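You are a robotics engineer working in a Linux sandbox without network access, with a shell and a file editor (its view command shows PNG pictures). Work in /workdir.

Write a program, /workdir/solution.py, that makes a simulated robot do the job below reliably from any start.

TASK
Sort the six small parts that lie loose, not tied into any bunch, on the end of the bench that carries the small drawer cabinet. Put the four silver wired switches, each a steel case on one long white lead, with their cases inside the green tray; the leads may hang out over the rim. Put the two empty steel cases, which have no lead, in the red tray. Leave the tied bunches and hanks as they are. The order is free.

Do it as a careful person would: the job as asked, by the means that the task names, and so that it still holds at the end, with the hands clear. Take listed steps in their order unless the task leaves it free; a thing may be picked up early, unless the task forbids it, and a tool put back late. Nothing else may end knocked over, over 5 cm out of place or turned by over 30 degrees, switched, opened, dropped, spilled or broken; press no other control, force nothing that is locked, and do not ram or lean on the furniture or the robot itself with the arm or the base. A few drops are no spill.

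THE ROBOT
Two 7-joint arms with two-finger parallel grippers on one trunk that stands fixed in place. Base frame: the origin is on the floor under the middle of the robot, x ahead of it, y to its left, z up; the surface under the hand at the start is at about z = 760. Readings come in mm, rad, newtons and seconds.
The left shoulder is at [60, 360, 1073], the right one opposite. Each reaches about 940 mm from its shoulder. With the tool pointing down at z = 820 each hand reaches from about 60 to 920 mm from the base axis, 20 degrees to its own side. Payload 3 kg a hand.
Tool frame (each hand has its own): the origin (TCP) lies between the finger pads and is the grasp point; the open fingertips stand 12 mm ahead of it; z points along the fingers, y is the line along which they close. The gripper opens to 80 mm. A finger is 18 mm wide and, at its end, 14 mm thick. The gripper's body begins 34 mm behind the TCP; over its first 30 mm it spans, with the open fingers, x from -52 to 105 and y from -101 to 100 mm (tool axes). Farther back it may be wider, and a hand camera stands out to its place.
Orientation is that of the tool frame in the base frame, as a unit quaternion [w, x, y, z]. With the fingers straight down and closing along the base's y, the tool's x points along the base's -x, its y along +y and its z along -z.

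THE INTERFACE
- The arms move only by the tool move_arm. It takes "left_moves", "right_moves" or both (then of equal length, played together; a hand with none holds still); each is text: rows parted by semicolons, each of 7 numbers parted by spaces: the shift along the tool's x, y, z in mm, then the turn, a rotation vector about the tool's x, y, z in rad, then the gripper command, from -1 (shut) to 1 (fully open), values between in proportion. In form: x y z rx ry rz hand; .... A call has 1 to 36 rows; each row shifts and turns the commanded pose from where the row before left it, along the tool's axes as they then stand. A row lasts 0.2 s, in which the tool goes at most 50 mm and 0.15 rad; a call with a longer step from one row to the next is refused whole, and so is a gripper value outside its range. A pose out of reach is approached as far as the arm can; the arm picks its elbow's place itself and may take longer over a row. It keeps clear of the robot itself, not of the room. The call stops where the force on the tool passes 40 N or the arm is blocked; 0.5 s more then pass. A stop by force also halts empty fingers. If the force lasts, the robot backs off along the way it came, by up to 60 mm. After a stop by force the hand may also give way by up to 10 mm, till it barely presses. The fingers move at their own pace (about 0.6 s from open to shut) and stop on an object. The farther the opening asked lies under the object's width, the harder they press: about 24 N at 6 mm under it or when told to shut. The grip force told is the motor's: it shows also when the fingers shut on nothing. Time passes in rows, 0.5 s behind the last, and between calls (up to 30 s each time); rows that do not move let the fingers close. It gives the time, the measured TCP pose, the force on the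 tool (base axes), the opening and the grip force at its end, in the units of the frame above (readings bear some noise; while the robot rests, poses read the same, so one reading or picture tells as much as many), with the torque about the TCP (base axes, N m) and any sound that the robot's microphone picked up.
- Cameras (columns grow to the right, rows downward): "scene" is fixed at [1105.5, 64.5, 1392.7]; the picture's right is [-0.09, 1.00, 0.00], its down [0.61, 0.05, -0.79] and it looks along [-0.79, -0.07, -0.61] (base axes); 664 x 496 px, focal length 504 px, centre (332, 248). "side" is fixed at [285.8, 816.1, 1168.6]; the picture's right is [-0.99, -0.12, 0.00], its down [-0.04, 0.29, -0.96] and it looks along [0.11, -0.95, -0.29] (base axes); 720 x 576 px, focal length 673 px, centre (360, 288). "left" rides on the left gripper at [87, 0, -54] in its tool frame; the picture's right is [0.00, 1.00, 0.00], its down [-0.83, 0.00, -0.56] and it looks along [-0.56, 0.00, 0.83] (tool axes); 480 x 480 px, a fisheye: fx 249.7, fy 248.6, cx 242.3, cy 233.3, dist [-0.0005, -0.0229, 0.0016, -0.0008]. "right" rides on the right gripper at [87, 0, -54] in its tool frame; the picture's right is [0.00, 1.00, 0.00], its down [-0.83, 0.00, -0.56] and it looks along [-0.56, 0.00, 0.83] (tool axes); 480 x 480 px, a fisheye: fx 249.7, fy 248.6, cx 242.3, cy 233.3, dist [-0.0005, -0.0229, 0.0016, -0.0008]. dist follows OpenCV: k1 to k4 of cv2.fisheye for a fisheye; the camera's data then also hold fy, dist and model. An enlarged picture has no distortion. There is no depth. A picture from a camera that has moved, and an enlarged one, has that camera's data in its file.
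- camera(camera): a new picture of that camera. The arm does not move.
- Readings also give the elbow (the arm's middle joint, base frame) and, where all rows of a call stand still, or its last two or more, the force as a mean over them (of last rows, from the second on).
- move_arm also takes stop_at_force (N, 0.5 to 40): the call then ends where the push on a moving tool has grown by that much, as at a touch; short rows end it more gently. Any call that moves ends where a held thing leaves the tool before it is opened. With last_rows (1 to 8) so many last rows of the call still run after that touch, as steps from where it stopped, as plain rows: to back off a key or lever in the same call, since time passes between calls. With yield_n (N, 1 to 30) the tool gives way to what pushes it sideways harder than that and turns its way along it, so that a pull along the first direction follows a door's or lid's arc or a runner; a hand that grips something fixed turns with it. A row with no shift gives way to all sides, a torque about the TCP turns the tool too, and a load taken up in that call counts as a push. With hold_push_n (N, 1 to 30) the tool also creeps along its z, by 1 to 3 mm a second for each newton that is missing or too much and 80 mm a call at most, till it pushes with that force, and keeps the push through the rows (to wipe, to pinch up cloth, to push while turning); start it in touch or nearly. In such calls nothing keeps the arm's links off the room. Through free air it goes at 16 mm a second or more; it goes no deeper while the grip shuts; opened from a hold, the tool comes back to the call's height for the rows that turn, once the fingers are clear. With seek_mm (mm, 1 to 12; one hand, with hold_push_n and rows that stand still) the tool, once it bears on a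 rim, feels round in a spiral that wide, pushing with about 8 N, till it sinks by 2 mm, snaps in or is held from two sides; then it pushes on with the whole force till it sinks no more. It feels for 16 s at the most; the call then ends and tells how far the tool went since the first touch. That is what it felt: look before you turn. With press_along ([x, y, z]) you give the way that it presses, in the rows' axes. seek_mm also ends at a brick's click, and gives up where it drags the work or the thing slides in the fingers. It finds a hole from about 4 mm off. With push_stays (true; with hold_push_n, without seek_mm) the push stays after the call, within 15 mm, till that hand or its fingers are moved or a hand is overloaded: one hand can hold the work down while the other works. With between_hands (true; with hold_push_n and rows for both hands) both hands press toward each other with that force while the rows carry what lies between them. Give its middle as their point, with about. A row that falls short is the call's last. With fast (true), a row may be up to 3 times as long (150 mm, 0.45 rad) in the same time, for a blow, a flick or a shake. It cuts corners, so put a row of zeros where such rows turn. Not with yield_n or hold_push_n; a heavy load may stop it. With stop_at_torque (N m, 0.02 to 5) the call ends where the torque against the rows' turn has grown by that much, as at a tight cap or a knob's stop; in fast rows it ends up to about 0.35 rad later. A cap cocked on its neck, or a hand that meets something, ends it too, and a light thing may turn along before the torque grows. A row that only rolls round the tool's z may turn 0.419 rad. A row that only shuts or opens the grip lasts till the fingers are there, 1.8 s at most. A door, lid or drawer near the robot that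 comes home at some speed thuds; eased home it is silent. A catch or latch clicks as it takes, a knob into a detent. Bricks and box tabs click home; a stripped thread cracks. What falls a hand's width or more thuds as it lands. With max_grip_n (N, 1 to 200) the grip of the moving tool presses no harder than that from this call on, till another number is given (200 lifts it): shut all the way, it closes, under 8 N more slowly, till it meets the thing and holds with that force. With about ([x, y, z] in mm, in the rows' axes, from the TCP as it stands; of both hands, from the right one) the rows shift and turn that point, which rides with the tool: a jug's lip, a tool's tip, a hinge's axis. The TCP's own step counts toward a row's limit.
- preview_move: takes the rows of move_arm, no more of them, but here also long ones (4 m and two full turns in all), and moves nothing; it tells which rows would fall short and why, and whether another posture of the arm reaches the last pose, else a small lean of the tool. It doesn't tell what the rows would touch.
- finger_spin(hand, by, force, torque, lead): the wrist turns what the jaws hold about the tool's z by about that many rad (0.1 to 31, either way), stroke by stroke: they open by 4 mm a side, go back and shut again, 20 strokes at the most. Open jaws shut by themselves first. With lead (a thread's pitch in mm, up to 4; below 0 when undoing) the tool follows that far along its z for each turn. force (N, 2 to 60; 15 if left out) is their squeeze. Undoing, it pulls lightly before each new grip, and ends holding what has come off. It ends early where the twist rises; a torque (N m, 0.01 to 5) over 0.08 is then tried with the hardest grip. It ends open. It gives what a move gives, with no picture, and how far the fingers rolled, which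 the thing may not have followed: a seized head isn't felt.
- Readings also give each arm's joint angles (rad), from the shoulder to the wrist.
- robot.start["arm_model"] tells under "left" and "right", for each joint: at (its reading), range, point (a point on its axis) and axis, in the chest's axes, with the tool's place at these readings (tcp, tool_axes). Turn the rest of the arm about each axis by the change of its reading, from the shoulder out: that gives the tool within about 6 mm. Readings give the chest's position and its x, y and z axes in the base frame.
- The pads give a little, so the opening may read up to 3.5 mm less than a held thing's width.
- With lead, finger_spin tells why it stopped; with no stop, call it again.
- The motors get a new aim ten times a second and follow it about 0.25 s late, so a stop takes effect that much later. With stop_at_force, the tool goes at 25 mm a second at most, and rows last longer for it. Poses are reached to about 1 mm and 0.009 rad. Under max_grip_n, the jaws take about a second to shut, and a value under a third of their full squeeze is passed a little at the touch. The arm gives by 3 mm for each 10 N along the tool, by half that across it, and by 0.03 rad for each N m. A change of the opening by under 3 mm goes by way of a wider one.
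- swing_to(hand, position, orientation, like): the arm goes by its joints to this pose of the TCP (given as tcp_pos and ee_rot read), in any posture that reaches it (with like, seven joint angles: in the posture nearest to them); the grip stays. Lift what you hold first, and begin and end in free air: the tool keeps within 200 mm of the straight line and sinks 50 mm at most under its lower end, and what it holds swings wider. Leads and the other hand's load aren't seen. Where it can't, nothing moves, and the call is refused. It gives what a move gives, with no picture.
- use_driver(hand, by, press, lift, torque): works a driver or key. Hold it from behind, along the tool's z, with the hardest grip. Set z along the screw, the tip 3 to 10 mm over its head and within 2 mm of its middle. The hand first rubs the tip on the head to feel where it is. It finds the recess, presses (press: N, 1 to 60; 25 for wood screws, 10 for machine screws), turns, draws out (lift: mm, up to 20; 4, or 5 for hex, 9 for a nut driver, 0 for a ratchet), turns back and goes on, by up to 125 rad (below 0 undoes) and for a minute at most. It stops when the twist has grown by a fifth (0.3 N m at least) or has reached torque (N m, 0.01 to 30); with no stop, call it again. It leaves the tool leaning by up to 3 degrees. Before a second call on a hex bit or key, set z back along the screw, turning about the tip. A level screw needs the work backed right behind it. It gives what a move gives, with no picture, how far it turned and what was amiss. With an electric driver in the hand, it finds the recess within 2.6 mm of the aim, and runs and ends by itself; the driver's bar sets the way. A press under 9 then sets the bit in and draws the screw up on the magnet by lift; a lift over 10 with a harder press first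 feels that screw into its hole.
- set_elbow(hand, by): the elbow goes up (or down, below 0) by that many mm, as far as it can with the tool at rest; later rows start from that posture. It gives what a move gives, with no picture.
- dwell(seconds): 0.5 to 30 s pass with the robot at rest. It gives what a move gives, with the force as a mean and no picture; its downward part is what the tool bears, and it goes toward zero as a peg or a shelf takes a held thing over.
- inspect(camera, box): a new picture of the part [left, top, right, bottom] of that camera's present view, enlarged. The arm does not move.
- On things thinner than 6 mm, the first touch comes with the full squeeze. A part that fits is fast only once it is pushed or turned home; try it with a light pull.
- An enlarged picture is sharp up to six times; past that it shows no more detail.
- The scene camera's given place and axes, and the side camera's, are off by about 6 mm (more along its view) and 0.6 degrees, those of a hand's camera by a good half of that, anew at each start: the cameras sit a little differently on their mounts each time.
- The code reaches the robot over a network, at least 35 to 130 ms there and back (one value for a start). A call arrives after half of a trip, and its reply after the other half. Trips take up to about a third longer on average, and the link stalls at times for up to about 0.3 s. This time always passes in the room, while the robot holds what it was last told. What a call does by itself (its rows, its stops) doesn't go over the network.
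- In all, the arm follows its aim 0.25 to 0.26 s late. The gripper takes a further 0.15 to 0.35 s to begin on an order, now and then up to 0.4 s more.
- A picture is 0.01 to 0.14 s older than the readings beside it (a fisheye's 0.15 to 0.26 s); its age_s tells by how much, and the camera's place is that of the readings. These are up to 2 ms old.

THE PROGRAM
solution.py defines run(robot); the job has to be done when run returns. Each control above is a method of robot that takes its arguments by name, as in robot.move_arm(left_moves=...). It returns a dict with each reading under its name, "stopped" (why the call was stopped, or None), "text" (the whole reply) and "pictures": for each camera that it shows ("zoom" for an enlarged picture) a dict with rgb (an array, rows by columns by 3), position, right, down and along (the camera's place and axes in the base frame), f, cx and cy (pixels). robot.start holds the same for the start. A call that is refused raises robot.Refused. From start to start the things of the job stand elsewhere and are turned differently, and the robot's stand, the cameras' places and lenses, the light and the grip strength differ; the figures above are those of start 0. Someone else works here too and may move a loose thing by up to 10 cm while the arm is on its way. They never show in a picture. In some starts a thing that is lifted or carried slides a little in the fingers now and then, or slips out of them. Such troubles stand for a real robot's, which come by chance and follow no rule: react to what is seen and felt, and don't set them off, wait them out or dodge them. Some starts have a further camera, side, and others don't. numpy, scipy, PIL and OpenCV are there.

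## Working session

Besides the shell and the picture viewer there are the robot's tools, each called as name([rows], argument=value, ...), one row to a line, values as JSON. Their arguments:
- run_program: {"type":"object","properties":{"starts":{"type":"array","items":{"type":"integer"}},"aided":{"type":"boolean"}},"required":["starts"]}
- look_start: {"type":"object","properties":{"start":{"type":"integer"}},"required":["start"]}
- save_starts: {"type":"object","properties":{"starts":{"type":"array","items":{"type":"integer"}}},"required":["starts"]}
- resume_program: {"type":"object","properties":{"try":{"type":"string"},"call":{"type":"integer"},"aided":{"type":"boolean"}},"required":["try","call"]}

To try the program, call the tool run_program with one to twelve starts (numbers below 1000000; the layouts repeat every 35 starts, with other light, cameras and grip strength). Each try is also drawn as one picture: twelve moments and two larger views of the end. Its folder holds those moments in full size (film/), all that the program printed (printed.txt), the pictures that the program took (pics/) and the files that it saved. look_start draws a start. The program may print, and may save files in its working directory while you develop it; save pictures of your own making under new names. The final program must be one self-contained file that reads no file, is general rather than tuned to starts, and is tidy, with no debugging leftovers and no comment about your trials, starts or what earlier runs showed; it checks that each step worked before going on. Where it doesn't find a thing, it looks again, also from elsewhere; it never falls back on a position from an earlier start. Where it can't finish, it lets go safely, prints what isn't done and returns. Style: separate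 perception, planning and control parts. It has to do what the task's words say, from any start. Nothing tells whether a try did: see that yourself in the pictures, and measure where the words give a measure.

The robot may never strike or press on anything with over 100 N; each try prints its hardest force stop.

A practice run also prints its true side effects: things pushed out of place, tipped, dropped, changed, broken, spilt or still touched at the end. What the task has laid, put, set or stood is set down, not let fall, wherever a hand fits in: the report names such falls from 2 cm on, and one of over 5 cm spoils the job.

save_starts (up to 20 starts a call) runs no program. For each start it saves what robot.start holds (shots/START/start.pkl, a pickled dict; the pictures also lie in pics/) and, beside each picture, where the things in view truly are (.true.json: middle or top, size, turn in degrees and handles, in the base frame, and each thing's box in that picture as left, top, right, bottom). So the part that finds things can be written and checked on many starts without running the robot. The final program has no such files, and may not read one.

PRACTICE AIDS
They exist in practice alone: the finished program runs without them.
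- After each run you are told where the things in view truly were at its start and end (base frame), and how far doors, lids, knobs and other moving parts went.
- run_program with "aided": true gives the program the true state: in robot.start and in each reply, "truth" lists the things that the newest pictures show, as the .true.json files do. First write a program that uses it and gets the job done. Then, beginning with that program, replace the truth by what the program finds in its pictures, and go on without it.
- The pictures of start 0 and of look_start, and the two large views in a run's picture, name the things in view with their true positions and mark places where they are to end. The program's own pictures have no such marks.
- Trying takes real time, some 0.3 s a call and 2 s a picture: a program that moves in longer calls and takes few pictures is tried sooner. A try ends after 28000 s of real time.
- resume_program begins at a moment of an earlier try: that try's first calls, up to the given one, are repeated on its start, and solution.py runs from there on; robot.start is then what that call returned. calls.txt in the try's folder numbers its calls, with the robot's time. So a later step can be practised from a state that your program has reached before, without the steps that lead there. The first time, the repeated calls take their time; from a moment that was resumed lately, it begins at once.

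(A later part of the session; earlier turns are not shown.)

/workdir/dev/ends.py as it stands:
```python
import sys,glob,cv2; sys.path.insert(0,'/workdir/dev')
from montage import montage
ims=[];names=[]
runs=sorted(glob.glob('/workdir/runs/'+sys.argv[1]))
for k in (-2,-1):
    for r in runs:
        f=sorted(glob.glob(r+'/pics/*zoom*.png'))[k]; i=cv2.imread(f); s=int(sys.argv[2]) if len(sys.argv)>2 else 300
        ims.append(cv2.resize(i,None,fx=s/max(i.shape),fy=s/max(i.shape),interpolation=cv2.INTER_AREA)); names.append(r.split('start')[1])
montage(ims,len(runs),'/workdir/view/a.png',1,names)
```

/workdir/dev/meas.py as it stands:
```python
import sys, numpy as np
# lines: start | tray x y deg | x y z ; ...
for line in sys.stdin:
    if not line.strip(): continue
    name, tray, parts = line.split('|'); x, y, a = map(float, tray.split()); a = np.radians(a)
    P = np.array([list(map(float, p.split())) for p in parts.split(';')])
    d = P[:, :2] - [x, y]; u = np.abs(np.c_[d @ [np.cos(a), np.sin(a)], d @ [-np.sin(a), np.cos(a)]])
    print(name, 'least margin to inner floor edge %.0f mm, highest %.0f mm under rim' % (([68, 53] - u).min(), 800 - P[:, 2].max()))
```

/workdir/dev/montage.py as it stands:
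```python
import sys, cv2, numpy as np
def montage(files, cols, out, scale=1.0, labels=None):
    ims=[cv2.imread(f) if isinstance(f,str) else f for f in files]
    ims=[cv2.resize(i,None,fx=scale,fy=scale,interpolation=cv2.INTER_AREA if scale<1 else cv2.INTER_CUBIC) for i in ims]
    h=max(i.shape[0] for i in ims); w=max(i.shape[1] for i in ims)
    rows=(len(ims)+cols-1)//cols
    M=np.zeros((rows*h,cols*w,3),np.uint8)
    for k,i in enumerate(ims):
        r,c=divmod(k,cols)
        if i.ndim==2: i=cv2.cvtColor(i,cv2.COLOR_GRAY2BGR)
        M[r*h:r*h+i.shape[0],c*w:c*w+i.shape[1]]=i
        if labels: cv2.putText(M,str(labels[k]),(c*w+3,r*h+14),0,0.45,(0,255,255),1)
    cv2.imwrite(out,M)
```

View /workdir/view/a.png

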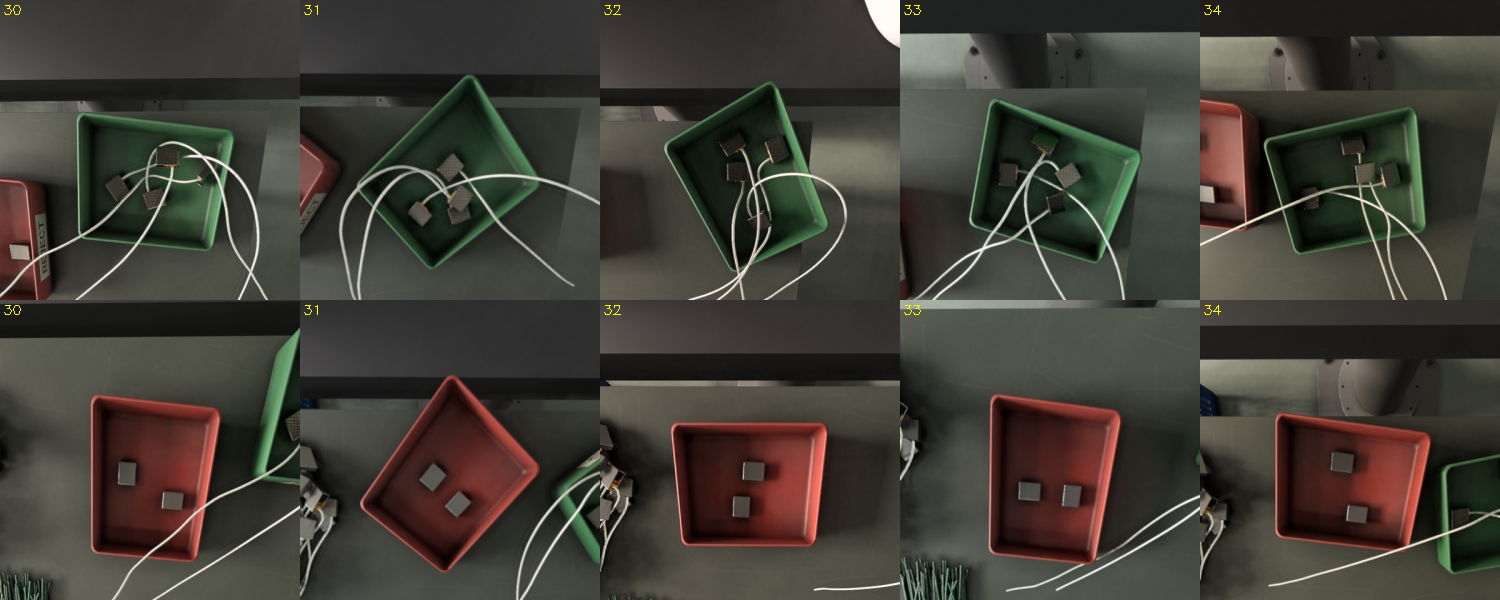

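run_program(starts=[481203,77341,905517,260088,613974,138462,752829,394650], aided=false)

```text
start 481203: the program ran to its end; ended at 358 s after 234 calls; force stops 0; side effects: none; picture: runs/028_start481203/film.png
truly, at the start (base frame, mm): steel case middle [470.0, -82.0, 764.0], turned -70.0 degrees; red parts tray top [323.0, -71.0, 763.0], turned -77.0 degrees; steel case middle [708.0, 9.0, 764.0], turned 136.0 degrees; wired switch middle [617.0, 125.0, 764.0], turned -113.0 degrees; green parts tray top [423.0, 126.0, 763.0], turned -135.0 degrees; wired switch middle [585.0, 208.0, 764.0], turned -63.0 degrees; wired switch middle [602.0, -57.0, 764.0], turned -111.0 degrees; wired switch middle [580.0, 13.0, 764.0], turned 89.0 degrees; switch lead middle [662.0, -207.0, 774.0]; long switch bunch middle [657.0, -343.0, 780.0], turned -90.0 degrees; long switch bunch middle [754.0, -408.0, 786.0], turned -90.0 degrees; thin green wire hank middle [771.0, -288.0, 772.0], turned -90.0 degrees; parts tray middle [423.0, 126.0, 780.0], turned -135.0 degrees; long switch bunch middle [649.0, -449.0, 779.0], turned -90.0 degrees; switch lead middle [585.0, 65.0, 766.0]; switch lead middle [410.0, 4.0, 797.0]
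truly, at the end (base frame, mm): steel case middle [352.0, -73.0, 768.0], turned -76.0 degrees; red parts tray top [325.0, -74.0, 763.0], turned -77.0 degrees; steel case middle [297.0, -70.0, 768.0], turned 106.0 degrees; wired switch middle [432.0, 140.0, 773.0], turned -75.0 degrees; green parts tray top [423.0, 126.0, 763.0], turned -135.0 degrees; wired switch middle [405.0, 134.0, 775.0], turned 63.0 degrees; wired switch middle [436.0, 89.0, 775.0], turned 58.0 degrees; wired switch middle [400.0, 68.0, 777.0], turned 147.0 degrees; green cord middle [467.0, -670.0, 810.0]; parts tray middle [325.0, -74.0, 780.0], turned -77.0 degrees; white sleeve bunch middle [489.0, -696.0, 817.0], turned -76.0 degrees; switch lead middle [542.0, 42.0, 781.0]; long switch bunch middle [624.0, -532.0, 777.0], turned -90.0 degrees; parts tray middle [423.0, 126.0, 780.0], turned -135.0 degrees; long switch bunch middle [640.0, -642.0, 781.0], turned -90.0 degrees; green cord middle [580.0, -640.0, 777.0]
truly, parts that move: third third small parts cabinet drawer slides from 0 (shut) to 125 (open) mm: 0 at the start, 0 to 0 on the way, 0 at the end; third second small parts cabinet drawer slides from 0 (shut) to 125 (open) mm: 0 at the start, 0 to 0 on the way, 0 at the end; second second small parts cabinet drawer slides from 0 (shut) to 125 (open) mm: 0 at the start, 0 to 0 on the way, 0 at the end
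Done: 4 of 4 wired switches were set down in the green tray; the last look made out 4 of them.
Done: 2 of 2 empty cases were set down in the red tray; the last look made out 2 of them.

start 77341: the program ran to its end; ended at 448 s after 273 calls; force stops 0; side effects: none; picture: runs/028_start77341/film.png
truly, at the start (base frame, mm): steel case middle [789.0, -16.0, 764.0], turned -29.0 degrees; red parts tray top [283.0, -62.0, 763.0], turned -59.0 degrees; steel case middle [401.0, -131.0, 764.0], turned 131.0 degrees; wired switch middle [575.0, 17.0, 764.0], turned 123.0 degrees; green parts tray top [271.0, 176.0, 763.0], turned -111.0 degrees; wired switch middle [431.0, 81.0, 764.0], turned 22.0 degrees; wired switch middle [499.0, -56.0, 764.0], turned -79.0 degrees; wired switch middle [539.0, 186.0, 764.0], turned 79.0 degrees; long switch bunch middle [607.0, -343.0, 780.0], turned -90.0 degrees; switch lead middle [567.0, -176.0, 769.0]; thin green wire hank middle [721.0, -288.0, 772.0], turned -90.0 degrees; switch lead middle [370.0, 207.0, 797.0]; long switch bunch middle [704.0, -408.0, 786.0], turned -90.0 degrees; switch lead middle [530.0, -144.0, 769.0]; long switch bunch middle [599.0, -449.0, 779.0], turned -90.0 degrees; switch lead middle [361.0, 30.0, 762.0]
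truly, at the end (base frame, mm): steel case middle [302.0, -39.0, 768.0], turned 121.0 degrees; red parts tray top [284.0, -64.0, 763.0], turned -59.0 degrees; steel case middle [264.0, -67.0, 768.0], turned -152.0 degrees; wired switch middle [239.0, 208.0, 775.0], turned -123.0 degrees; green parts tray top [271.0, 177.0, 763.0], turned -111.0 degrees; wired switch middle [286.0, 206.0, 771.0], turned 140.0 degrees; wired switch middle [265.0, 149.0, 783.0], turned 11.0 degrees; wired switch middle [255.0, 178.0, 770.0], turned -98.0 degrees; green cord middle [417.0, -670.0, 810.0]; parts tray middle [284.0, -64.0, 780.0], turned -59.0 degrees; white sleeve bunch middle [439.0, -696.0, 817.0], turned -76.0 degrees; long switch bunch middle [574.0, -532.0, 777.0], turned -90.0 degrees; long switch bunch middle [599.0, -449.0, 779.0], turned -90.0 degrees; green cord middle [530.0, -640.0, 777.0]; long switch bunch middle [590.0, -642.0, 781.0], turned -90.0 degrees; switch lead middle [350.0, 178.0, 780.0]
truly, parts that move: second right small parts cabinet drawer slides from 0 (shut) to 125 (open) mm: 0 at the start, 0 to 0 on the way, 0 at the end; second third small parts cabinet drawer slides from 0 (shut) to 125 (open) mm: 0 at the start, 0 to 0 on the way, 0 at the end; third right small parts cabinet drawer slides from 0 (shut) to 125 (open) mm: 0 at the start, 0 to 0 on the way, 0 at the end; third third small parts cabinet drawer slides from 0 (shut) to 125 (open) mm: 0 at the start, 0 to 0 on the way, 0 at the end; bottom right small parts cabinet drawer slides from 0 (shut) to 125 (open) mm: 0 at the start, 0 to 0 on the way, 0 at the end; second second small parts cabinet drawer slides from 0 (shut) to 125 (open) mm: 0 at the start, 0 to 0 on the way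, 0 at the end; bottom third small parts cabinet drawer slides from 0 (shut) to 125 (open) mm: 0 at the start, 0 to 0 on the way, 0 at the end; third second small parts cabinet drawer slides from 0 (shut) to 125 (open) mm: 0 at the start, 0 to 0 on the way, 0 at the end
Done: 4 of 4 wired switches were set down in the green tray; the last look made out 4 of them.
Done: 2 of 2 empty cases were set down in the red tray; the last look made out 2 of them.

start 905517: the program ran to its end; ended at 435 s after 269 calls; force stops 0; side effects: none; picture: runs/028_start905517/film.png
truly, at the start (base frame, mm): steel case middle [444.0, -139.0, 764.0], turned 150.0 degrees; red parts tray top [300.0, -100.0, 763.0], turned -90.0 degrees; steel case middle [448.0, -82.0, 764.0], turned 18.0 degrees; wired switch middle [358.0, 19.0, 764.0], turned 137.0 degrees; green parts tray top [267.0, 182.0, 763.0], turned 27.0 degrees; wired switch middle [500.0, -12.0, 764.0], turned -10.0 degrees; wired switch middle [575.0, 16.0, 764.0], turned -115.0 degrees; wired switch middle [413.0, 98.0, 766.0], turned -176.0 degrees; switch lead middle [632.0, -134.0, 769.0]; long switch bunch middle [607.0, -343.0, 780.0], turned -90.0 degrees; switch lead middle [436.0, -75.0, 778.0]; switch lead middle [398.0, -148.0, 767.0]; thin green wire hank middle [721.0, -288.0, 772.0], turned -90.0 degrees; switch lead middle [516.0, -42.0, 762.0]; long switch bunch middle [704.0, -408.0, 786.0], turned -90.0 degrees; long switch bunch middle [599.0, -449.0, 779.0], turned -90.0 degrees
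truly, at the end (base frame, mm): steel case middle [277.0, -104.0, 768.0], turned 177.0 degrees; red parts tray top [300.0, -100.0, 763.0], turned -90.0 degrees; steel case middle [320.0, -106.0, 768.0], turned -93.0 degrees; wired switch middle [239.0, 209.0, 768.0], turned -155.0 degrees; green parts tray top [267.0, 183.0, 763.0], turned 27.0 degrees; wired switch middle [305.0, 193.0, 773.0], turned 118.0 degrees; wired switch middle [219.0, 165.0, 770.0], turned -63.0 degrees; wired switch middle [247.0, 164.0, 768.0], turned -87.0 degrees; green cord middle [417.0, -670.0, 810.0]; parts tray middle [300.0, -100.0, 780.0], turned -90.0 degrees; white sleeve bunch middle [439.0, -696.0, 817.0], turned -76.0 degrees; long switch bunch middle [574.0, -532.0, 777.0], turned -90.0 degrees; long switch bunch middle [599.0, -449.0, 779.0], turned -90.0 degrees; green cord middle [530.0, -640.0, 777.0]; long switch bunch middle [590.0, -642.0, 781.0], turned -90.0 degrees; switch lead middle [376.0, 127.0, 788.0]
Done: 4 of 4 wired switches were set down in the green tray; the last look made out 4 of them.
Done: 2 of 2 empty cases were set down in the red tray; the last look made out 2 of them.

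start 260088: the program ran to its end; ended at 425 s after 263 calls; force stops 0; side effects: none; picture: runs/028_start260088/film.png
truly, at the start (base frame, mm): steel case middle [650.0, -68.0, 764.0], turned -125.0 degrees; red parts tray top [387.0, -60.0, 763.0], turned -10.0 degrees; steel case middle [730.0, -60.0, 764.0], turned -48.0 degrees; wired switch middle [549.0, 104.0, 764.0], turned -158.0 degrees; green parts tray top [327.0, 145.0, 763.0], turned -172.0 degrees; wired switch middle [501.0, 104.0, 764.0], turned 157.0 degrees; wired switch middle [431.0, 253.0, 764.0], turned 168.0 degrees; wired switch middle [553.0, -60.0, 764.0], turned -166.0 degrees; switch lead middle [605.0, -223.0, 785.0]; switch lead middle [558.0, -78.0, 772.0]; switch lead middle [499.0, -82.0, 768.0]; long switch bunch middle [607.0, -293.0, 780.0], turned -90.0 degrees; parts tray middle [387.0, -60.0, 780.0], turned -10.0 degrees; thin green wire hank middle [721.0, -238.0, 772.0], turned -90.0 degrees; switch lead middle [454.0, 68.0, 763.0]; long switch bunch middle [704.0, -358.0, 786.0], turned -90.0 degrees
truly, at the end (base frame, mm): steel case middle [399.0, -36.0, 768.0], turned 172.0 degrees; red parts tray top [387.0, -60.0, 763.0], turned -10.0 degrees; steel case middle [392.0, -88.0, 768.0], turned -8.0 degrees; wired switch middle [294.0, 121.0, 774.0], turned -70.0 degrees; green parts tray top [328.0, 143.0, 763.0], turned -171.0 degrees; wired switch middle [306.0, 184.0, 770.0], turned -171.0 degrees; wired switch middle [271.0, 135.0, 770.0], turned -99.0 degrees; wired switch middle [344.0, 154.0, 768.0], turned -131.0 degrees; green cord middle [417.0, -620.0, 810.0]; white sleeve bunch middle [439.0, -646.0, 817.0], turned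 -76.0 degrees; switch lead middle [419.0, 45.0, 785.0]; switch lead middle [479.0, 50.0, 785.0]; parts tray middle [387.0, -60.0, 780.0], turned -10.0 degrees; switch lead middle [469.0, 94.0, 783.0]; long switch bunch middle [574.0, -482.0, 777.0], turned -90.0 degrees; green cord middle [530.0, -590.0, 777.0]
truly, parts that move: third right small parts cabinet drawer slides from 0 (shut) to 125 (open) mm: 0 at the start, 0 to 0 on the way, 0 at the end; second right small parts cabinet drawer slides from 0 (shut) to 125 (open) mm: 0 at the start, 0 to 0 on the way, 0 at the end; bottom right small parts cabinet drawer slides from 0 (shut) to 125 (open) mm: 0 at the start, 0 to 0 on the way, 0 at the end
Done: 4 of 4 wired switches were set down in the green tray; the last look made out 4 of them.
Done: 2 of 2 empty cases were set down in the red tray; the last look made out 2 of them.

start 613974: the program ran to its end; ended at 533 s after 360 calls; force stops 0; side effects: none; picture: runs/028_start613974/film.png
truly, at the start (base frame, mm): steel case middle [668.0, 140.0, 764.0], turned -142.0 degrees; red parts tray top [370.0, -11.0, 763.0], turned 82.0 degrees; steel case middle [618.0, 8.0, 764.0], turned 90.0 degrees; wired switch middle [433.0, 216.0, 764.0], turned -179.0 degrees; green parts tray top [317.0, 180.0, 763.0], turned 117.0 degrees; wired switch middle [506.0, 2.0, 764.0], turned -144.0 degrees; wired switch middle [436.0, 117.0, 764.0], turned -176.0 degrees; wired switch middle [547.0, 194.0, 766.0], turned -94.0 degrees; switch lead middle [526.0, -176.0, 774.0]; parts tray middle [317.0, 180.0, 780.0], turned 117.0 degrees; long switch bunch middle [607.0, -293.0, 780.0], turned -90.0 degrees; thin green wire hank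 middle [721.0, -238.0, 772.0], turned -90.0 degrees; switch lead middle [467.0, -70.0, 768.0]; long switch bunch middle [704.0, -358.0, 786.0], turned -90.0 degrees; long switch bunch middle [599.0, -399.0, 779.0], turned -90.0 degrees; switch lead middle [450.0, 32.0, 765.0]
truly, at the end (base frame, mm): steel case middle [341.0, -13.0, 768.0], turned -98.0 degrees; red parts tray top [370.0, -11.0, 763.0], turned 82.0 degrees; steel case middle [400.0, -13.0, 768.0], turned 83.0 degrees; wired switch middle [294.0, 148.0, 769.0], turned -58.0 degrees; green parts tray top [317.0, 181.0, 763.0], turned 117.0 degrees; wired switch middle [311.0, 206.0, 769.0], turned -133.0 degrees; wired switch middle [327.0, 166.0, 780.0], turned -112.0 degrees; wired switch middle [309.0, 241.0, 777.0], turned -161.0 degrees; green cord middle [417.0, -620.0, 810.0]; switch lead middle [348.0, 38.0, 798.0]; white sleeve bunch middle [439.0, -646.0, 817.0], turned -76.0 degrees; parts tray middle [370.0, -11.0, 780.0], turned 82.0 degrees; switch lead middle [323.0, 68.0, 790.0]; switch lead middle [507.0, 121.0, 785.0]; long switch bunch middle [574.0, -482.0, 777.0], turned -90.0 degrees; green cord middle [530.0, -590.0, 777.0]
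truly, parts that move: third second small parts cabinet drawer slides from 0 (shut) to 125 (open) mm: 0 at the start, 0 to 0 on the way, 0 at the end; second second small parts cabinet drawer slides from 0 (shut) to 125 (open) mm: 0 at the start, 0 to 0 on the way, 0 at the end; third third small parts cabinet drawer slides from 0 (shut) to 125 (open) mm: 0 at the start, 0 to 0 on the way, 0 at the end; third left small parts cabinet drawer slides from 0 (shut) to 125 (open) mm: 0 at the start, 0 to 0 on the way, 0 at the end
Looking again: no part lies where one was seen.
Looking again: no part lies where one was seen.
Done: 4 of 4 wired switches were set down in the green tray; the last look made out 3 of them.
Done: 2 of 2 empty cases were set down in the red tray; the last look made out 2 of them.

start 138462: the program ran to its end; ended at 411 s after 253 calls; force stops 0; side effects: none; picture: runs/028_start138462/film.png
truly, at the start (base frame, mm): steel case middle [622.0, -62.0, 764.0], turned -179.0 degrees; red parts tray top [335.0, -11.0, 763.0], turned -5.0 degrees; steel case middle [530.0, 8.0, 764.0], turned 53.0 degrees; wired switch middle [568.0, 211.0, 764.0], turned -168.0 degrees; green parts tray top [335.0, 176.0, 763.0], turned -83.0 degrees; wired switch middle [474.0, 56.0, 764.0], turned 78.0 degrees; wired switch middle [228.0, 141.0, 764.0], turned -25.0 degrees; wired switch middle [544.0, 102.0, 766.0], turned 159.0 degrees; switch lead middle [491.0, -67.0, 776.0]; switch lead middle [452.0, -85.0, 767.0]; parts tray middle [335.0, -11.0, 780.0], turned -5.0 degrees; parts tray middle [335.0, 176.0, 780.0], turned -83.0 degrees; switch lead middle [244.0, 37.0, 764.0]; switch lead middle [574.0, 26.0, 763.0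]; long switch bunch middle [607.0, -292.0, 780.0], turned -90.0 degrees
truly, at the end (base frame, mm): steel case middle [334.0, 10.0, 768.0], turned 171.0 degrees; red parts tray top [335.0, -11.0, 763.0], turned -5.0 degrees; steel case middle [342.0, -29.0, 768.0], turned -9.0 degrees; wired switch middle [337.0, 160.0, 779.0], turned 31.0 degrees; green parts tray top [335.0, 176.0, 763.0], turned -84.0 degrees; wired switch middle [358.0, 182.0, 772.0], turned 81.0 degrees; wired switch middle [327.0, 130.0, 769.0], turned 30.0 degrees; wired switch middle [327.0, 192.0, 772.0], turned 178.0 degrees; green cord middle [417.0, -620.0, 810.0]; switch lead middle [327.0, 11.0, 795.0]; switch lead middle [346.0, 43.0, 795.0]; white sleeve bunch middle [439.0, -646.0, 817.0], turned -76.0 degrees; switch lead middle [400.0, 75.0, 783.0]; parts tray middle [335.0, -11.0, 780.0], turned -5.0 degrees; long switch bunch middle [574.0, -482.0, 777.0], turned -90.0 degrees; green cord middle [530.0, -590.0, 777.0]
Done: 4 of 4 wired switches were set down in the green tray; the last look made out 4 of them.
Done: 2 of 2 empty cases were set down in the red tray; the last look made out 2 of them.

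start 752829: the program ran to its end; ended at 481 s after 306 calls; force stops 0; side effects: none; picture: runs/028_start752829/film.png
truly, at the start (base frame, mm): steel case middle [769.0, 30.0, 764.0], turned 102.0 degrees; red parts tray top [281.0, -18.0, 763.0], turned -161.0 degrees; steel case middle [423.0, -54.0, 764.0], turned 102.0 degrees; wired switch middle [411.0, 265.0, 764.0], turned 128.0 degrees; green parts tray top [284.0, 227.0, 763.0], turned -122.0 degrees; wired switch middle [473.0, -8.0, 764.0], turned -106.0 degrees; wired switch middle [454.0, 148.0, 764.0], turned -101.0 degrees; wired switch middle [562.0, 214.0, 764.0], turned 92.0 degrees; switch lead middle [464.0, 7.0, 764.0]; switch lead middle [544.0, -155.0, 771.0]; switch lead middle [391.0, 198.0, 797.0]; switch lead middle [398.0, 100.0, 763.0]; parts tray middle [281.0, -18.0, 780.0], turned -161.0 degrees; parts tray middle [284.0, 227.0, 780.0], turned -122.0 degrees; long switch bunch middle [607.0, -292.0, 780.0], turned -90.0 degrees; thin green wire hank middle [721.0, -237.0, 772.0], turned -90.0 degrees
truly, at the end (base frame, mm): steel case middle [293.0, -37.0, 768.0], turned 16.0 degrees; red parts tray top [281.0, -18.0, 763.0], turned -161.0 degrees; steel case middle [280.0, 3.0, 768.0], turned 15.0 degrees; wired switch middle [254.0, 252.0, 770.0], turned -121.0 degrees; green parts tray top [284.0, 227.0, 763.0], turned -122.0 degrees; wired switch middle [275.0, 209.0, 773.0], turned -23.0 degrees; wired switch middle [255.0, 193.0, 770.0], turned -23.0 degrees; wired switch middle [283.0, 238.0, 770.0], turned -25.0 degrees; green cord middle [417.0, -620.0, 810.0]; white sleeve bunch middle [439.0, -646.0, 817.0], turned -76.0 degrees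; parts tray middle [281.0, -18.0, 780.0], turned -161.0 degrees; long switch bunch middle [574.0, -482.0, 777.0], turned -90.0 degrees; green cord middle [530.0, -590.0, 777.0]; long switch bunch middle [590.0, -592.0, 781.0], turned -90.0 degrees; switch lead middle [392.0, 174.0, 782.0]; long switch bunch middle [599.0, -399.0, 779.0], turned -90.0 degrees
truly, parts that move: third second small parts cabinet drawer slides from 0 (shut) to 125 (open) mm: 0 at the start, 0 to 0 on the way, 0 at the end; third third small parts cabinet drawer slides from 0 (shut) to 125 (open) mm: 0 at the start, 0 to 0 on the way, 0 at the end; second second small parts cabinet drawer slides from 0 (shut) to 125 (open) mm: 0 at the start, 0 to 0 on the way, 0 at the end; second third small parts cabinet drawer slides from 0 (shut) to 125 (open) mm: 0 at the start, 0 to 0 on the way, 0 at the end; bottom second small parts cabinet drawer slides from 0 (shut) to 125 (open) mm: 0 at the start, 0 to 0 on the way, 0 at the end; bottom third small parts cabinet drawer slides from 0 (shut) to 125 (open) mm: 0 at the start, 0 to 0 on the way, 0 at the end; third left small parts cabinet drawer slides from 0 (shut) to 125 (open) mm: 0 at the start, 0 to 0 on the way, 0 at the end; second left small parts cabinet drawer slides from 0 (shut) to 125 (open) mm: 0 at the start, 0 to 0 on the way, 0 at the end
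Done: 4 of 4 wired switches were set down in the green tray; the last look made out 4 of them.
Done: 2 of 2 empty cases were set down in the red tray; the last look made out 2 of them.

start 394650: the program ran to its end; ended at 393 s after 247 calls; force stops 0; side effects: none; picture: runs/028_start394650/film.png
truly, at the start (base frame, mm): steel case middle [659.0, -218.0, 764.0], turned -12.0 degrees; red parts tray top [320.0, -134.0, 763.0], turned 40.0 degrees; steel case middle [487.0, -153.0, 764.0], turned 22.0 degrees; wired switch middle [525.0, 5.0, 764.0], turned -117.0 degrees; green parts tray top [354.0, 57.0, 763.0], turned 10.0 degrees; wired switch middle [529.0, 98.0, 764.0], turned 64.0 degrees; wired switch middle [504.0, -42.0, 764.0], turned -12.0 degrees; wired switch middle [577.0, -34.0, 764.0], turned -91.0 degrees; long switch bunch middle [607.0, -393.0, 780.0], turned -90.0 degrees; switch lead middle [575.0, -147.0, 767.0]; switch lead middle [513.0, -14.0, 762.0]; switch lead middle [747.0, -25.0, 777.0]; parts tray middle [320.0, -134.0, 780.0], turned 40.0 degrees; switch lead middle [547.0, -68.0, 772.0]; parts tray middle [354.0, 57.0, 780.0], turned 10.0 degrees; long switch bunch middle [599.0, -499.0, 779.0], turned -90.0 degrees
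truly, at the end (base frame, mm): steel case middle [325.0, -167.0, 768.0], turned 41.0 degrees; red parts tray top [320.0, -134.0, 763.0], turned 40.0 degrees; steel case middle [310.0, -108.0, 768.0], turned -46.0 degrees; wired switch middle [306.0, 50.0, 770.0], turned -86.0 degrees; green parts tray top [354.0, 56.0, 763.0], turned 10.0 degrees; wired switch middle [338.0, 40.0, 772.0], turned -136.0 degrees; wired switch middle [387.0, 68.0, 772.0], turned 123.0 degrees; wired switch middle [331.0, 70.0, 777.0], turned 174.0 degrees; switch lead middle [341.0, -103.0, 800.0]; switch lead middle [434.0, -45.0, 780.0]; parts tray middle [320.0, -134.0, 780.0], turned 40.0 degrees; green cord middle [417.0, -720.0, 810.0]; long switch bunch middle [574.0, -582.0, 777.0], turned -90.0 degrees; long switch bunch middle [599.0, -499.0, 779.0], turned -90.0 degrees; white sleeve bunch middle [439.0, -746.0, 817.0], turned -76.0 degrees; parts tray middle [354.0, 56.0, 780.0], turned 10.0 degrees
Done: 4 of 4 wired switches were set down in the green tray; the last look made out 4 of them.
Done: 2 of 2 empty cases were set down in the red tray; the last look made out 2 of them.
```

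```bash
cd /workdir && sed -n 1,420p solution.py
```

```text
"""Sort the loose parts on the bench: wired switches go into the green tray, empty cases into the red.

The hand cameras map the bench from above. Parts are taken from the top of the pile down, each
switch is lifted till its springy lead hangs free, and each part is set down by touch.
Lengths are in mm and angles in rad, in the robot's base frame. A hand's pose is
[x, y, z, yaw, lean, roll]: its fingers close at right angles to the yaw and lean about that line.
"""
from contextlib import suppress
from dataclasses import dataclass
from functools import cached_property
from itertools import combinations, permutations, product

import cv2
import numpy as np
from scipy import ndimage
from scipy.optimize import least_squares, linear_sum_assignment
from scipy.spatial import cKDTree
from scipy.spatial.transform import Rotation

BENCH_Z = 760.0
WORK_CENTRE, WORK_HALF = np.array([540.0, 0.0]), np.array([380.0, 370.0])
CASE_SIZE, CASE_HEIGHT = np.array([24.0, 19.0]), 8.0
LEAD_LENGTH, LEAD_STEP = 363.0, 3.0
TRAY_HALF, TRAY_WALL, TRAY_CORNER = np.array([75.0, 60.0]), 4.0, 10.0
TRAY_FLOOR_Z, TRAY_RIM_Z = BENCH_Z + 4.0, BENCH_Z + 40.0
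LEAST_SCORE, SURE_SCORE = 0.46, 0.62
WANTED = {"green": 4, "red": 2}


# ---------------------------------------------------------------- geometry

CORNERS = np.array([[-1, -1], [-1, 1], [1, -1], [1, 1]])


def unit(angle):
    return np.stack([np.cos(angle), np.sin(angle)], -1)


def heading(vector):
    return np.arctan2(vector[..., 1], vector[..., 0])


def norm(vector):
    return np.linalg.norm(vector, axis=-1)


def wrap(angle, period=2 * np.pi):
    return (angle + period / 2) % period - period / 2


def turned(points, angle):
    """Points in the plane, turned about the origin."""
    points = np.asarray(points, float)
    x, y, cos, sin = points[..., 0], points[..., 1], np.cos(angle), np.sin(angle)
    return np.stack([cos * x - sin * y, sin * x + cos * y], -1)


def box_distance(points, centre, angle, half):
    """Signed distance of points from a rectangle's outline, negative inside."""
    excess = np.abs(turned(points - centre, -angle)) - half
    return norm(np.maximum(excess, 0)) + np.minimum(excess.max(-1), 0)


def ramp(value, zero, one):
    """Rises evenly from 0 at `zero` to 1 at `one`, and stays level beyond them."""
    return np.clip((value - zero) / (one - zero), 0, 1)


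def grid(first, second):
    return np.stack(np.meshgrid(first, second, indexing="ij"), -1)


def at_height(points, z):
    return np.concatenate([points, np.full_like(points[..., :1], z)], -1)


def resampled(line, spacing):
    """Evenly spaced points along a line."""
    run = np.r_[0, np.cumsum(norm(np.diff(line, axis=0)))]
    places = np.arange(0, run[-1], spacing)
    return np.stack([np.interp(places, run, line[:, axis]) for axis in (0, 1)], -1)


@dataclass(eq=False)
class Bench:
    """The free end of the bench: x of its near edge, y of its end, and where the bunches begin."""
    near: float
    end: float
    bunch_line: np.ndarray

    def from_bunches(self, points):
        return points[..., 1] - np.interp(points[..., 0], *self.bunch_line.T)

    def margin(self, points):
        return np.min([points[..., 0] - self.near, self.end - points[..., 1], self.from_bunches(points)], 0)


@dataclass(eq=False)
class Tray:
    """A tray as seen from above; `scale` is how much larger it looked than it is."""
    centre: np.ndarray
    angle: float
    scale: float

    def corners(self, inset=0.0):
        outline = self.centre + self.scale * turned(CORNERS * (TRAY_HALF - inset), self.angle)
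        return np.vstack([at_height(outline, z) for z in (TRAY_RIM_Z, BENCH_Z)])

    def distance(self, points):
        return box_distance(points, self.centre, self.angle, TRAY_HALF)

    def moved_from(self, other):
        return norm(self.centre - other.centre) + TRAY_HALF[0] * abs(wrap(self.angle - other.angle, np.pi))

    def carried(self, points, before):
        """Where points that lay in the tray as it stood before are now."""
        return self.centre + turned(points - before.centre, wrap(self.angle - before.angle, np.pi))

    def from_walls(self, points):
        return np.abs(self.distance(points) + TRAY_WALL / 2) - TRAY_WALL / 2


@dataclass(eq=False)
class Part:
    """A case as seen from above; `angle` is the heading of its long side."""
    centre: np.ndarray
    angle: float
    size: np.ndarray
    score: float
    floor: float
    lead: np.ndarray = None

    @property
    def wired(self):
        return self.lead is not None

    @property
    def colour(self):
        return "green" if self.wired else "red"

    def distance(self, points):
        return box_distance(points, self.centre, self.angle, self.size / 2)


# ---------------------------------------------------------------- perception

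def project(camera, points):
    """Pixels (column, row) at which a camera sees points of the base frame."""
    rays = points - camera["position"]
    x, y, z = (rays @ camera[axis] for axis in ("right", "down", "along"))
    if camera.get("model") == "fisheye":
        radius = np.hypot(x, y) + 1e-9
        theta = np.arctan2(radius, z)
        scale = theta * np.polyval([*camera["dist"][::-1], 1.0], theta ** 2) / radius
    else:
        scale = 1 / np.maximum(z, 1e-6)
    return np.stack([camera["cx"] + camera["f"] * scale * x,
                     camera["cy"] + camera.get("fy", camera["f"]) * scale * y], -1)


class TopView:
    """Pictures from one eye point, joined and redrawn to scale on a level plane."""

    def __init__(self, pictures, centre, half, pitch, z):
        self.pitch, self.z, self.eye = pitch, z, np.asarray(pictures[0]["position"])
        self.origin = centre - half
        self.points = grid(*(np.arange(*span, pitch, dtype=np.float64).astype(np.float32)
                             for span in zip(centre - half, centre + half)))
        self.rgb = np.zeros((*self.points.shape[:2], 3), np.float32)
        weights = np.zeros(self.points.shape[:2], np.float32)
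        for picture in pictures:
            tile, weight = self.redraw(picture)
            shared = (weight > 4) & (weights > 4)
            if shared.sum() > 500:
                tile *= np.median((self.rgb[shared] + 1) / (tile[shared] + 1), 0)
            self.rgb = cv2.blendLinear(self.rgb, tile, weights, weight)
            weights += weight
        self.seen = weights > 0.1
        self.rgb[~self.seen] = self.rgb[self.seen].mean() if self.seen.any() else 1

    def redraw(self, picture):
        """A picture on the view's plane, and weights that fade towards the picture's border."""
        coarse = 4
        rows, columns = self.points.shape[:2]
        knots = grid(*(np.arange(0, count, coarse) + (coarse - 1) / 2 for count in (rows, columns)))
        pixels = project(picture, at_height(self.origin + self.pitch * knots, self.z)).clip(-1e4, 1e4) - 0.5
        pixels = cv2.resize(pixels.astype(np.float32), None, fx=coarse, fy=coarse)[:rows, :columns]
        rgb = picture["rgb"].astype(np.float32)
        shrink = self.pitch * picture["f"] / (self.eye[2] - self.z)
        if shrink > 1.5:
            rgb = cv2.GaussianBlur(rgb, (0, 0), 0.4 * shrink)
        margin = cv2.distanceTransform(np.pad(np.ones_like(rgb[1:-1, 1:-1, 0], np.uint8), 1), cv2.DIST_C, 3)
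        return (cv2.remap(image, pixels, None, cv2.INTER_LINEAR) for image in (rgb, np.minimum(margin, 60) ** 2))

    def sample(self, image, points):
        """Values of an image on the view's plane at points given in mm."""
        index = ((points - self.origin) / self.pitch)[..., ::-1].astype(np.float32)
        table = index.reshape(-1, index.shape[-2], 2)
        values = cv2.remap(image.astype(np.float32, copy=False), table, None, cv2.INTER_LINEAR,
                           borderMode=cv2.BORDER_REPLICATE)
        return values.reshape(points.shape[:-1] + image.shape[2:])

    def drawn_at(self, points):
        """Where points in space appear on the view's plane."""
        rays = points - self.eye
        return self.eye[:2] + rays[:, :2] * (self.z - self.eye[2]) / rays[:, 2:]

    def covered_by(self, corners):
        """Mask of what a convex body with these corners covers."""
        hull = cv2.convexHull(np.int32((self.drawn_at(corners) - self.origin)[:, ::-1] / self.pitch + 0.5))
        return cv2.fillConvexPoly(np.zeros(self.seen.shape, np.uint8), hull, 1) > 0

    def blur(self, image, sigma):
        return cv2.GaussianBlur(image.astype(np.float32), (0, 0), sigma / self.pitch)

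    def broad_blur(self, image, sigma):
        small = cv2.resize(image.astype(np.float32), None, fx=1 / 8, fy=1 / 8, interpolation=cv2.INTER_AREA)
        return cv2.resize(self.blur(small, sigma / 8), image.shape[1::-1])

    def morph(self, image, operation, diameter):
        size = int(diameter / self.pitch) | 1
        disc = cv2.getStructuringElement(cv2.MORPH_ELLIPSE, (size, size))
        return cv2.morphologyEx(image.astype(np.float32), operation, disc).astype(image.dtype)

    def distance_to(self, mask):
        distance = cv2.distanceTransform((~mask).astype(np.uint8), cv2.DIST_L2, 5)
        return np.minimum(distance * self.pitch, 1000)

    def patches(self, mask):
        """Labels of a mask's connected patches, and the area that goes with each label."""
        labels = ndimage.label(mask)[0]
        return labels, np.bincount(labels[mask], minlength=1) * self.pitch ** 2

    @cached_property
    def log_rgb(self):
        return np.log(self.rgb + 12)

    @cached_property
    def whiteness(self):
        """About 1 on thin white things and 0 on the bench, the trays and broad bright faces."""
        pale = self.blur(self.rgb.min(-1), 0.4)
        pale = self.morph(pale, cv2.MORPH_OPEN, 1.3)
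        level = np.median(self.rgb[::4, ::4].mean(-1))
        ground = np.maximum(self.morph(pale, cv2.MORPH_OPEN, 9), 0.85 * level)
        return np.log(np.maximum(pale, ground) / ground) / 0.7

    @cached_property
    def leads(self):
        """Mask of the white leads, without the glints on the cases."""
        labels = ndimage.label(self.whiteness > 0.25)[0]
        spans = self.pitch * norm([(0, 0)] + [labels[box].shape for box in ndimage.find_objects(labels)])
        return (self.whiteness > 0.4) & (spans[labels] > 1.5 * CASE_SIZE[0])

    def tinted(self, colour):
        """Mask of what has the colour of the red or of the green tray."""
        red, green, blue = np.moveaxis(self.blur(self.log_rgb, 0.7), -1, 0)
        if colour == "red":
            return red - np.maximum(green, blue) > 0.3
        return (green - red > 0.17) & (green - blue > 0.1)


def find_tray(view, colour):
    """Fit the tray's outline to patches of its colour, which leads may cut apart; None if none fits."""
    mask = view.morph(view.tinted(colour), cv2.MORPH_OPEN, 2.5)
    labels, areas = view.patches(view.morph(mask, cv2.MORPH_CLOSE, 10))
    patches = [(areas[i], cv2.convexHull(view.points[labels == i].astype(np.float32))[:, 0])
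               for i in np.argsort(-areas)[:5] if areas[i] > 200]
    directions = unit(np.linspace(0, 2 * np.pi, 72, endpoint=False))

    def misfit(values, extent):
        corners = view.drawn_at(Tray(values[:2], *values[2:]).corners(TRAY_CORNER))
        return (corners @ directions.T).max(0) + TRAY_CORNER - extent

    best, best_error = None, 3.5
    for group in (group for size in (1, 2, 3) for group in combinations(patches, size)):
        hull = np.vstack([corners for _, corners in group])
        centre, (length, width), degrees = cv2.minAreaRect(hull)
        if sum(area for area, _ in group) < 6000 or max(length, width) > 300:
            continue
        guess = [*centre, np.radians(degrees if length > width else degrees + 90), 1.0]
        fit = least_squares(misfit, guess, args=[(hull @ directions.T).max(0)], loss="soft_l1", x_scale="jac")
        error = np.percentile(np.abs(fit.fun), 60) + 200 * (fit.x[3] - 1) ** 2
        if error < best_error:
            best, best_error = Tray(fit.x[:2], *fit.x[2:]), error
    return best


def find_bunches(view):
    """Mask of the tied bunches and hanks: broad, busy patches that run out of the view."""
    grey = view.blur(view.log_rgb.mean(-1), 0.6)
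    busy = np.hypot(*np.gradient(grey, view.pitch)) > 0.1
    dense = view.blur(busy, 6) > 0.22
    solid = ndimage.binary_fill_holes(dense) & (view.distance_to(dense) < 8)
    broad = view.distance_to(view.distance_to(~solid) > 24) < 27
    labels, areas = view.patches(broad)
    tied = areas > 9000
    tied[labels[:, 0]] = True
    return broad & tied[labels]


# Outlines of a case that lies flat or is tipped up, and a penalty for the less likely ones.
CASE_OUTLINES = [((24, 19), 0.0), ((24, 21), 0.06), ((21, 19), 0.05), ((24, 16), 0.06),
                 ((18, 19), 0.06), ((24, 13), 0.08), ((14, 19), 0.08), ((24, 9), 0.1), ((9, 19), 0.11)]


class CaseFinder:
    """Finds steel cases on one surface by their edges and by their hue, which a shadow lacks."""
    STEP, MARGIN = 0.5, 32

    def __init__(self, view, surface):
        self.view = view
        visible = view.distance_to(view.leads) > 1.3
        self.steel = view.morph(self.hue_departure(surface & visible), cv2.MORPH_CLOSE, 2.5) * visible
        self.layers = np.dstack([visible, self.steel - 0.5 * visible]).astype(np.float32)

    def hue_departure(self, surface):
        """1 where the hue clearly differs from that of the surface around, 0 where it doesn't."""
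        if not surface.any():
            return np.zeros(surface.shape, np.float32)
        rgb = self.view.blur(self.view.rgb, 0.6)
        strong = rgb[..., np.argmax(np.median(rgb[surface], 0) * [0.7, 1, 0.7])] + 0.1
        hues, trust = rgb / strong[..., None], strong / (strong + 8)
        usual = np.median(hues[surface], 0)
        slack = 0.003 + 0.04 * max(norm(usual - 1) - 0.3, 0)
        for _ in range(3):
            departure = norm(hues - usual) * trust
            departure /= np.median(departure[surface]) + slack
            alike = surface * np.exp(-(departure / 2) ** 2) + 1e-6
            sums = self.view.broad_blur(np.dstack([hues * alike[..., None], alike]), 20)
            usual = sums[..., :3] / sums[..., 3:]
        return surface * ramp(departure, 2.2, 5.0)

    def edge_sums(self, patch, visible):
        """Running sums of edge strength along a patch's rows; what a lead hides counts as middling."""
        smooth = cv2.GaussianBlur(patch, (0, 0), 1.0 / self.STEP, sigmaY=0.3 / self.STEP)
        slope = np.abs(np.gradient(smooth, self.STEP, axis=0)).max(-1)
        return np.cumsum(visible * slope / (slope + 0.12) + (1 - visible) * 0.4, 1)

    def fit_at(self, near, reach, angle):
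        """The best outline near a point among those with their sides at this angle."""
        span = int(reach / self.STEP) + self.MARGIN
        points = near + turned(grid(*[np.arange(-span, span + 1) * self.STEP] * 2), angle)
        patch, layers = (self.view.sample(image, points) for image in (self.view.log_rgb, self.layers))
        across = self.edge_sums(patch, layers[..., 0])
        along = self.edge_sums(np.ascontiguousarray(patch.swapaxes(0, 1)), layers[..., 0].T)

        def window(image, row=0, column=0):
            return image[self.MARGIN + row:row - self.MARGIN, self.MARGIN + column:column - self.MARGIN]

        def side_pair(sums, apart, length):
            a, b = apart // 2, length // 2 - 1
            return [(window(sums, row, b) - window(sums, row, -b - 1)) / (2 * b + 1) for row in (-a, a)]

        fits = []
        for (outline, penalty), quarter in product(CASE_OUTLINES, (0, 1)):
            rows, columns = (int(size / self.STEP) for size in np.roll(outline, quarter))
            sides = np.array(side_pair(across, rows, columns) + [s.T for s in side_pair(along, columns, rows)])
            steel = window(cv2.blur(layers, (columns + 1, rows + 1)))[..., 1] * np.prod(outline / CASE_SIZE)
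            score = (0.65 * sides.mean(0) + 0.35 * sides.min(0)) * (1 + 1.4 * steel) - penalty
            peak = np.unravel_index(score.argmax(), score.shape)
            fits.append(Part(window(points)[peak], angle + quarter * np.pi / 2, np.array(outline, float),
                             float(score[peak]), self.view.z - CASE_HEIGHT))
        return max(fits, key=lambda part: part.score)

    def fit(self, near, reach):
        """The outline that best matches a case within `reach` of a point."""
        def best_of(angles):
            return max((self.fit_at(near, reach, angle) for angle in angles), key=lambda part: part.score)

        rough = best_of(np.radians(np.arange(0, 90, 6)))
        return best_of(rough.angle + np.radians([-3, -1.5, 0, 1.5, 3]))

    def find_all(self, limit=30):
        """All cases on the surface, the clearest first."""
        view = self.view
        solid = view.morph(view.morph(self.steel, cv2.MORPH_OPEN, 2.5), cv2.MORPH_CLOSE, 8)
        mass = view.blur(solid, 6) - view.broad_blur(solid, 16)
        peaks = (mass == ndimage.maximum_filter(mass, int(12 / view.pitch))) & (mass > 0.05)
        spots = view.points[peaks][np.argsort(-mass[peaks])[:limit]]
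        cases = []
        for case in sorted((self.fit(spot, 10) for spot in spots), key=lambda case: -case.score):
            if case.score > LEAST_SCORE and all(other.distance(case.centre) > 4 for other in cases):
                cases.append(case)
        return cases


def straight_edge(view, axis, start, way):
    """Coordinate of the first long straight edge met from `start` along a base axis."""
    sigmas = np.roll([0.5, 5.0], axis) / view.pitch
    smooth = cv2.GaussianBlur(view.log_rgb, (0, 0), sigmas[1], sigmaY=sigmas[0])
    slope = np.abs(np.gradient(smooth, view.pitch, axis=axis)).max(-1)
    slope = np.where(view.distance_to(view.whiteness > 0.6) < 4, 0, slope / (slope + 0.02))
    across = np.take(view.points[..., axis], 0, 1 - axis)
    along = np.take(view.points[..., 1 - axis], 0, axis)[::8]
    profiles = []
    for skew in np.linspace(-0.03, 0.03, 41):
        line = grid(across, along)
        line[..., 0] += skew * (along - along.mean())
        profiles.append(view.sample(slope, line[..., ::1 - 2 * axis]).mean(1))
    profile = np.max(profiles, 0)
    profile -= ndimage.grey_opening(profile, int(24 / view.pitch))
    outward = (across - start) * way
    edges = outward[(outward > 0) & (profile > 0.17)]
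    return start + way * (edges.min() if edges.size else outward.max())


def brass(view, point):
    """Area of brass colour around a point, in square mm."""
    patch = view.sample(view.log_rgb, point + grid(*[np.arange(-6, 6.1, 0.25)] * 2))
    patch = patch - np.median(view.log_rgb[::4, ::4], (0, 1))
    red, green, blue = np.moveaxis(patch, -1, 0)
    return float((ramp(red - blue, 0.25, 0.5) * (red > green) * (green - blue > red - green)).sum() / 16)


def lead_root(view, case):
    """Where and which way a lead leaves a case, and how clearly: it must end there, not pass over."""
    best = (-1.0, case.centre, 0.0)
    for side in range(4):
        outward = case.angle + side * np.pi / 2
        depth, width = case.size[side % 2] / 2, case.size[1 - side % 2] / 2
```

```bash
cd /workdir && python3 dev/meas.py <<'E'
481203g|423 126 -135|432 140 773;405 134 775;436 89 775;400 68 777
481203r|325 -74 -77|352 -73 768;297 -70 768
77341g|271 177 -111|239 208 775;286 206 771;265 149 783;255 178 770
77341r|284 -64 -59|302 -39 768;264 -67 768
905517g|267 183 27|239 209 768;305 193 773;219 165 770;247 164 768
905517r|300 -100 -90|277 -104 768;320 -106 768
260088g|328 143 -171|294 121 774;306 184 770;271 135 770;344 154 768
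260088r|387 -60 -10|399 -36 768;392 -88 768
613974g|317 181 117|294 148 769;311 206 769;327 166 780;309 241 777
613974r|370 -11 82|341 -13 768;400 -13 768
138462g|335 176 -84|337 160 779;358 182 772;327 130 769;327 192 772
138462r|335 -11 -5|334 10 768;342 -29 768
752829g|284 227 -122|254 252 770;275 209 773;255 193 770;283 238 770
752829r|281 -18 -161|293 -37 768;280 3 768
394650g|354 56 10|306 50 770;338 40 772;387 68 772;331 70 777
394650r|320 -134 40|325 -167 768;310 -108 768
E
python3 dev/ends.py '028*'
```

```text
481203g least margin to inner floor edge 11 mm, highest 23 mm under rim
481203r least margin to inner floor edge 26 mm, highest 32 mm under rim
77341g least margin to inner floor edge 12 mm, highest 17 mm under rim
77341r least margin to inner floor edge 25 mm, highest 32 mm under rim
905517g least margin to inner floor edge 17 mm, highest 27 mm under rim
905517r least margin to inner floor edge 30 mm, highest 32 mm under rim
260088g least margin to inner floor edge 9 mm, highest 26 mm under rim
260088r least margin to inner floor edge 26 mm, highest 32 mm under rim
613974g least margin to inner floor edge 11 mm, highest 20 mm under rim
613974r least margin to inner floor edge 23 mm, highest 32 mm under rim
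138462g least margin to inner floor edge 23 mm, highest 21 mm under rim
138462r least margin to inner floor edge 32 mm, highest 32 mm under rim
752829g least margin to inner floor edge 14 mm, highest 27 mm under rim
752829r least margin to inner floor edge 31 mm, highest 32 mm under rim
394650g least margin to inner floor edge 20 mm, highest 23 mm under rim
394650r least margin to inner floor edge 25 mm, highest 32 mm under rim
```

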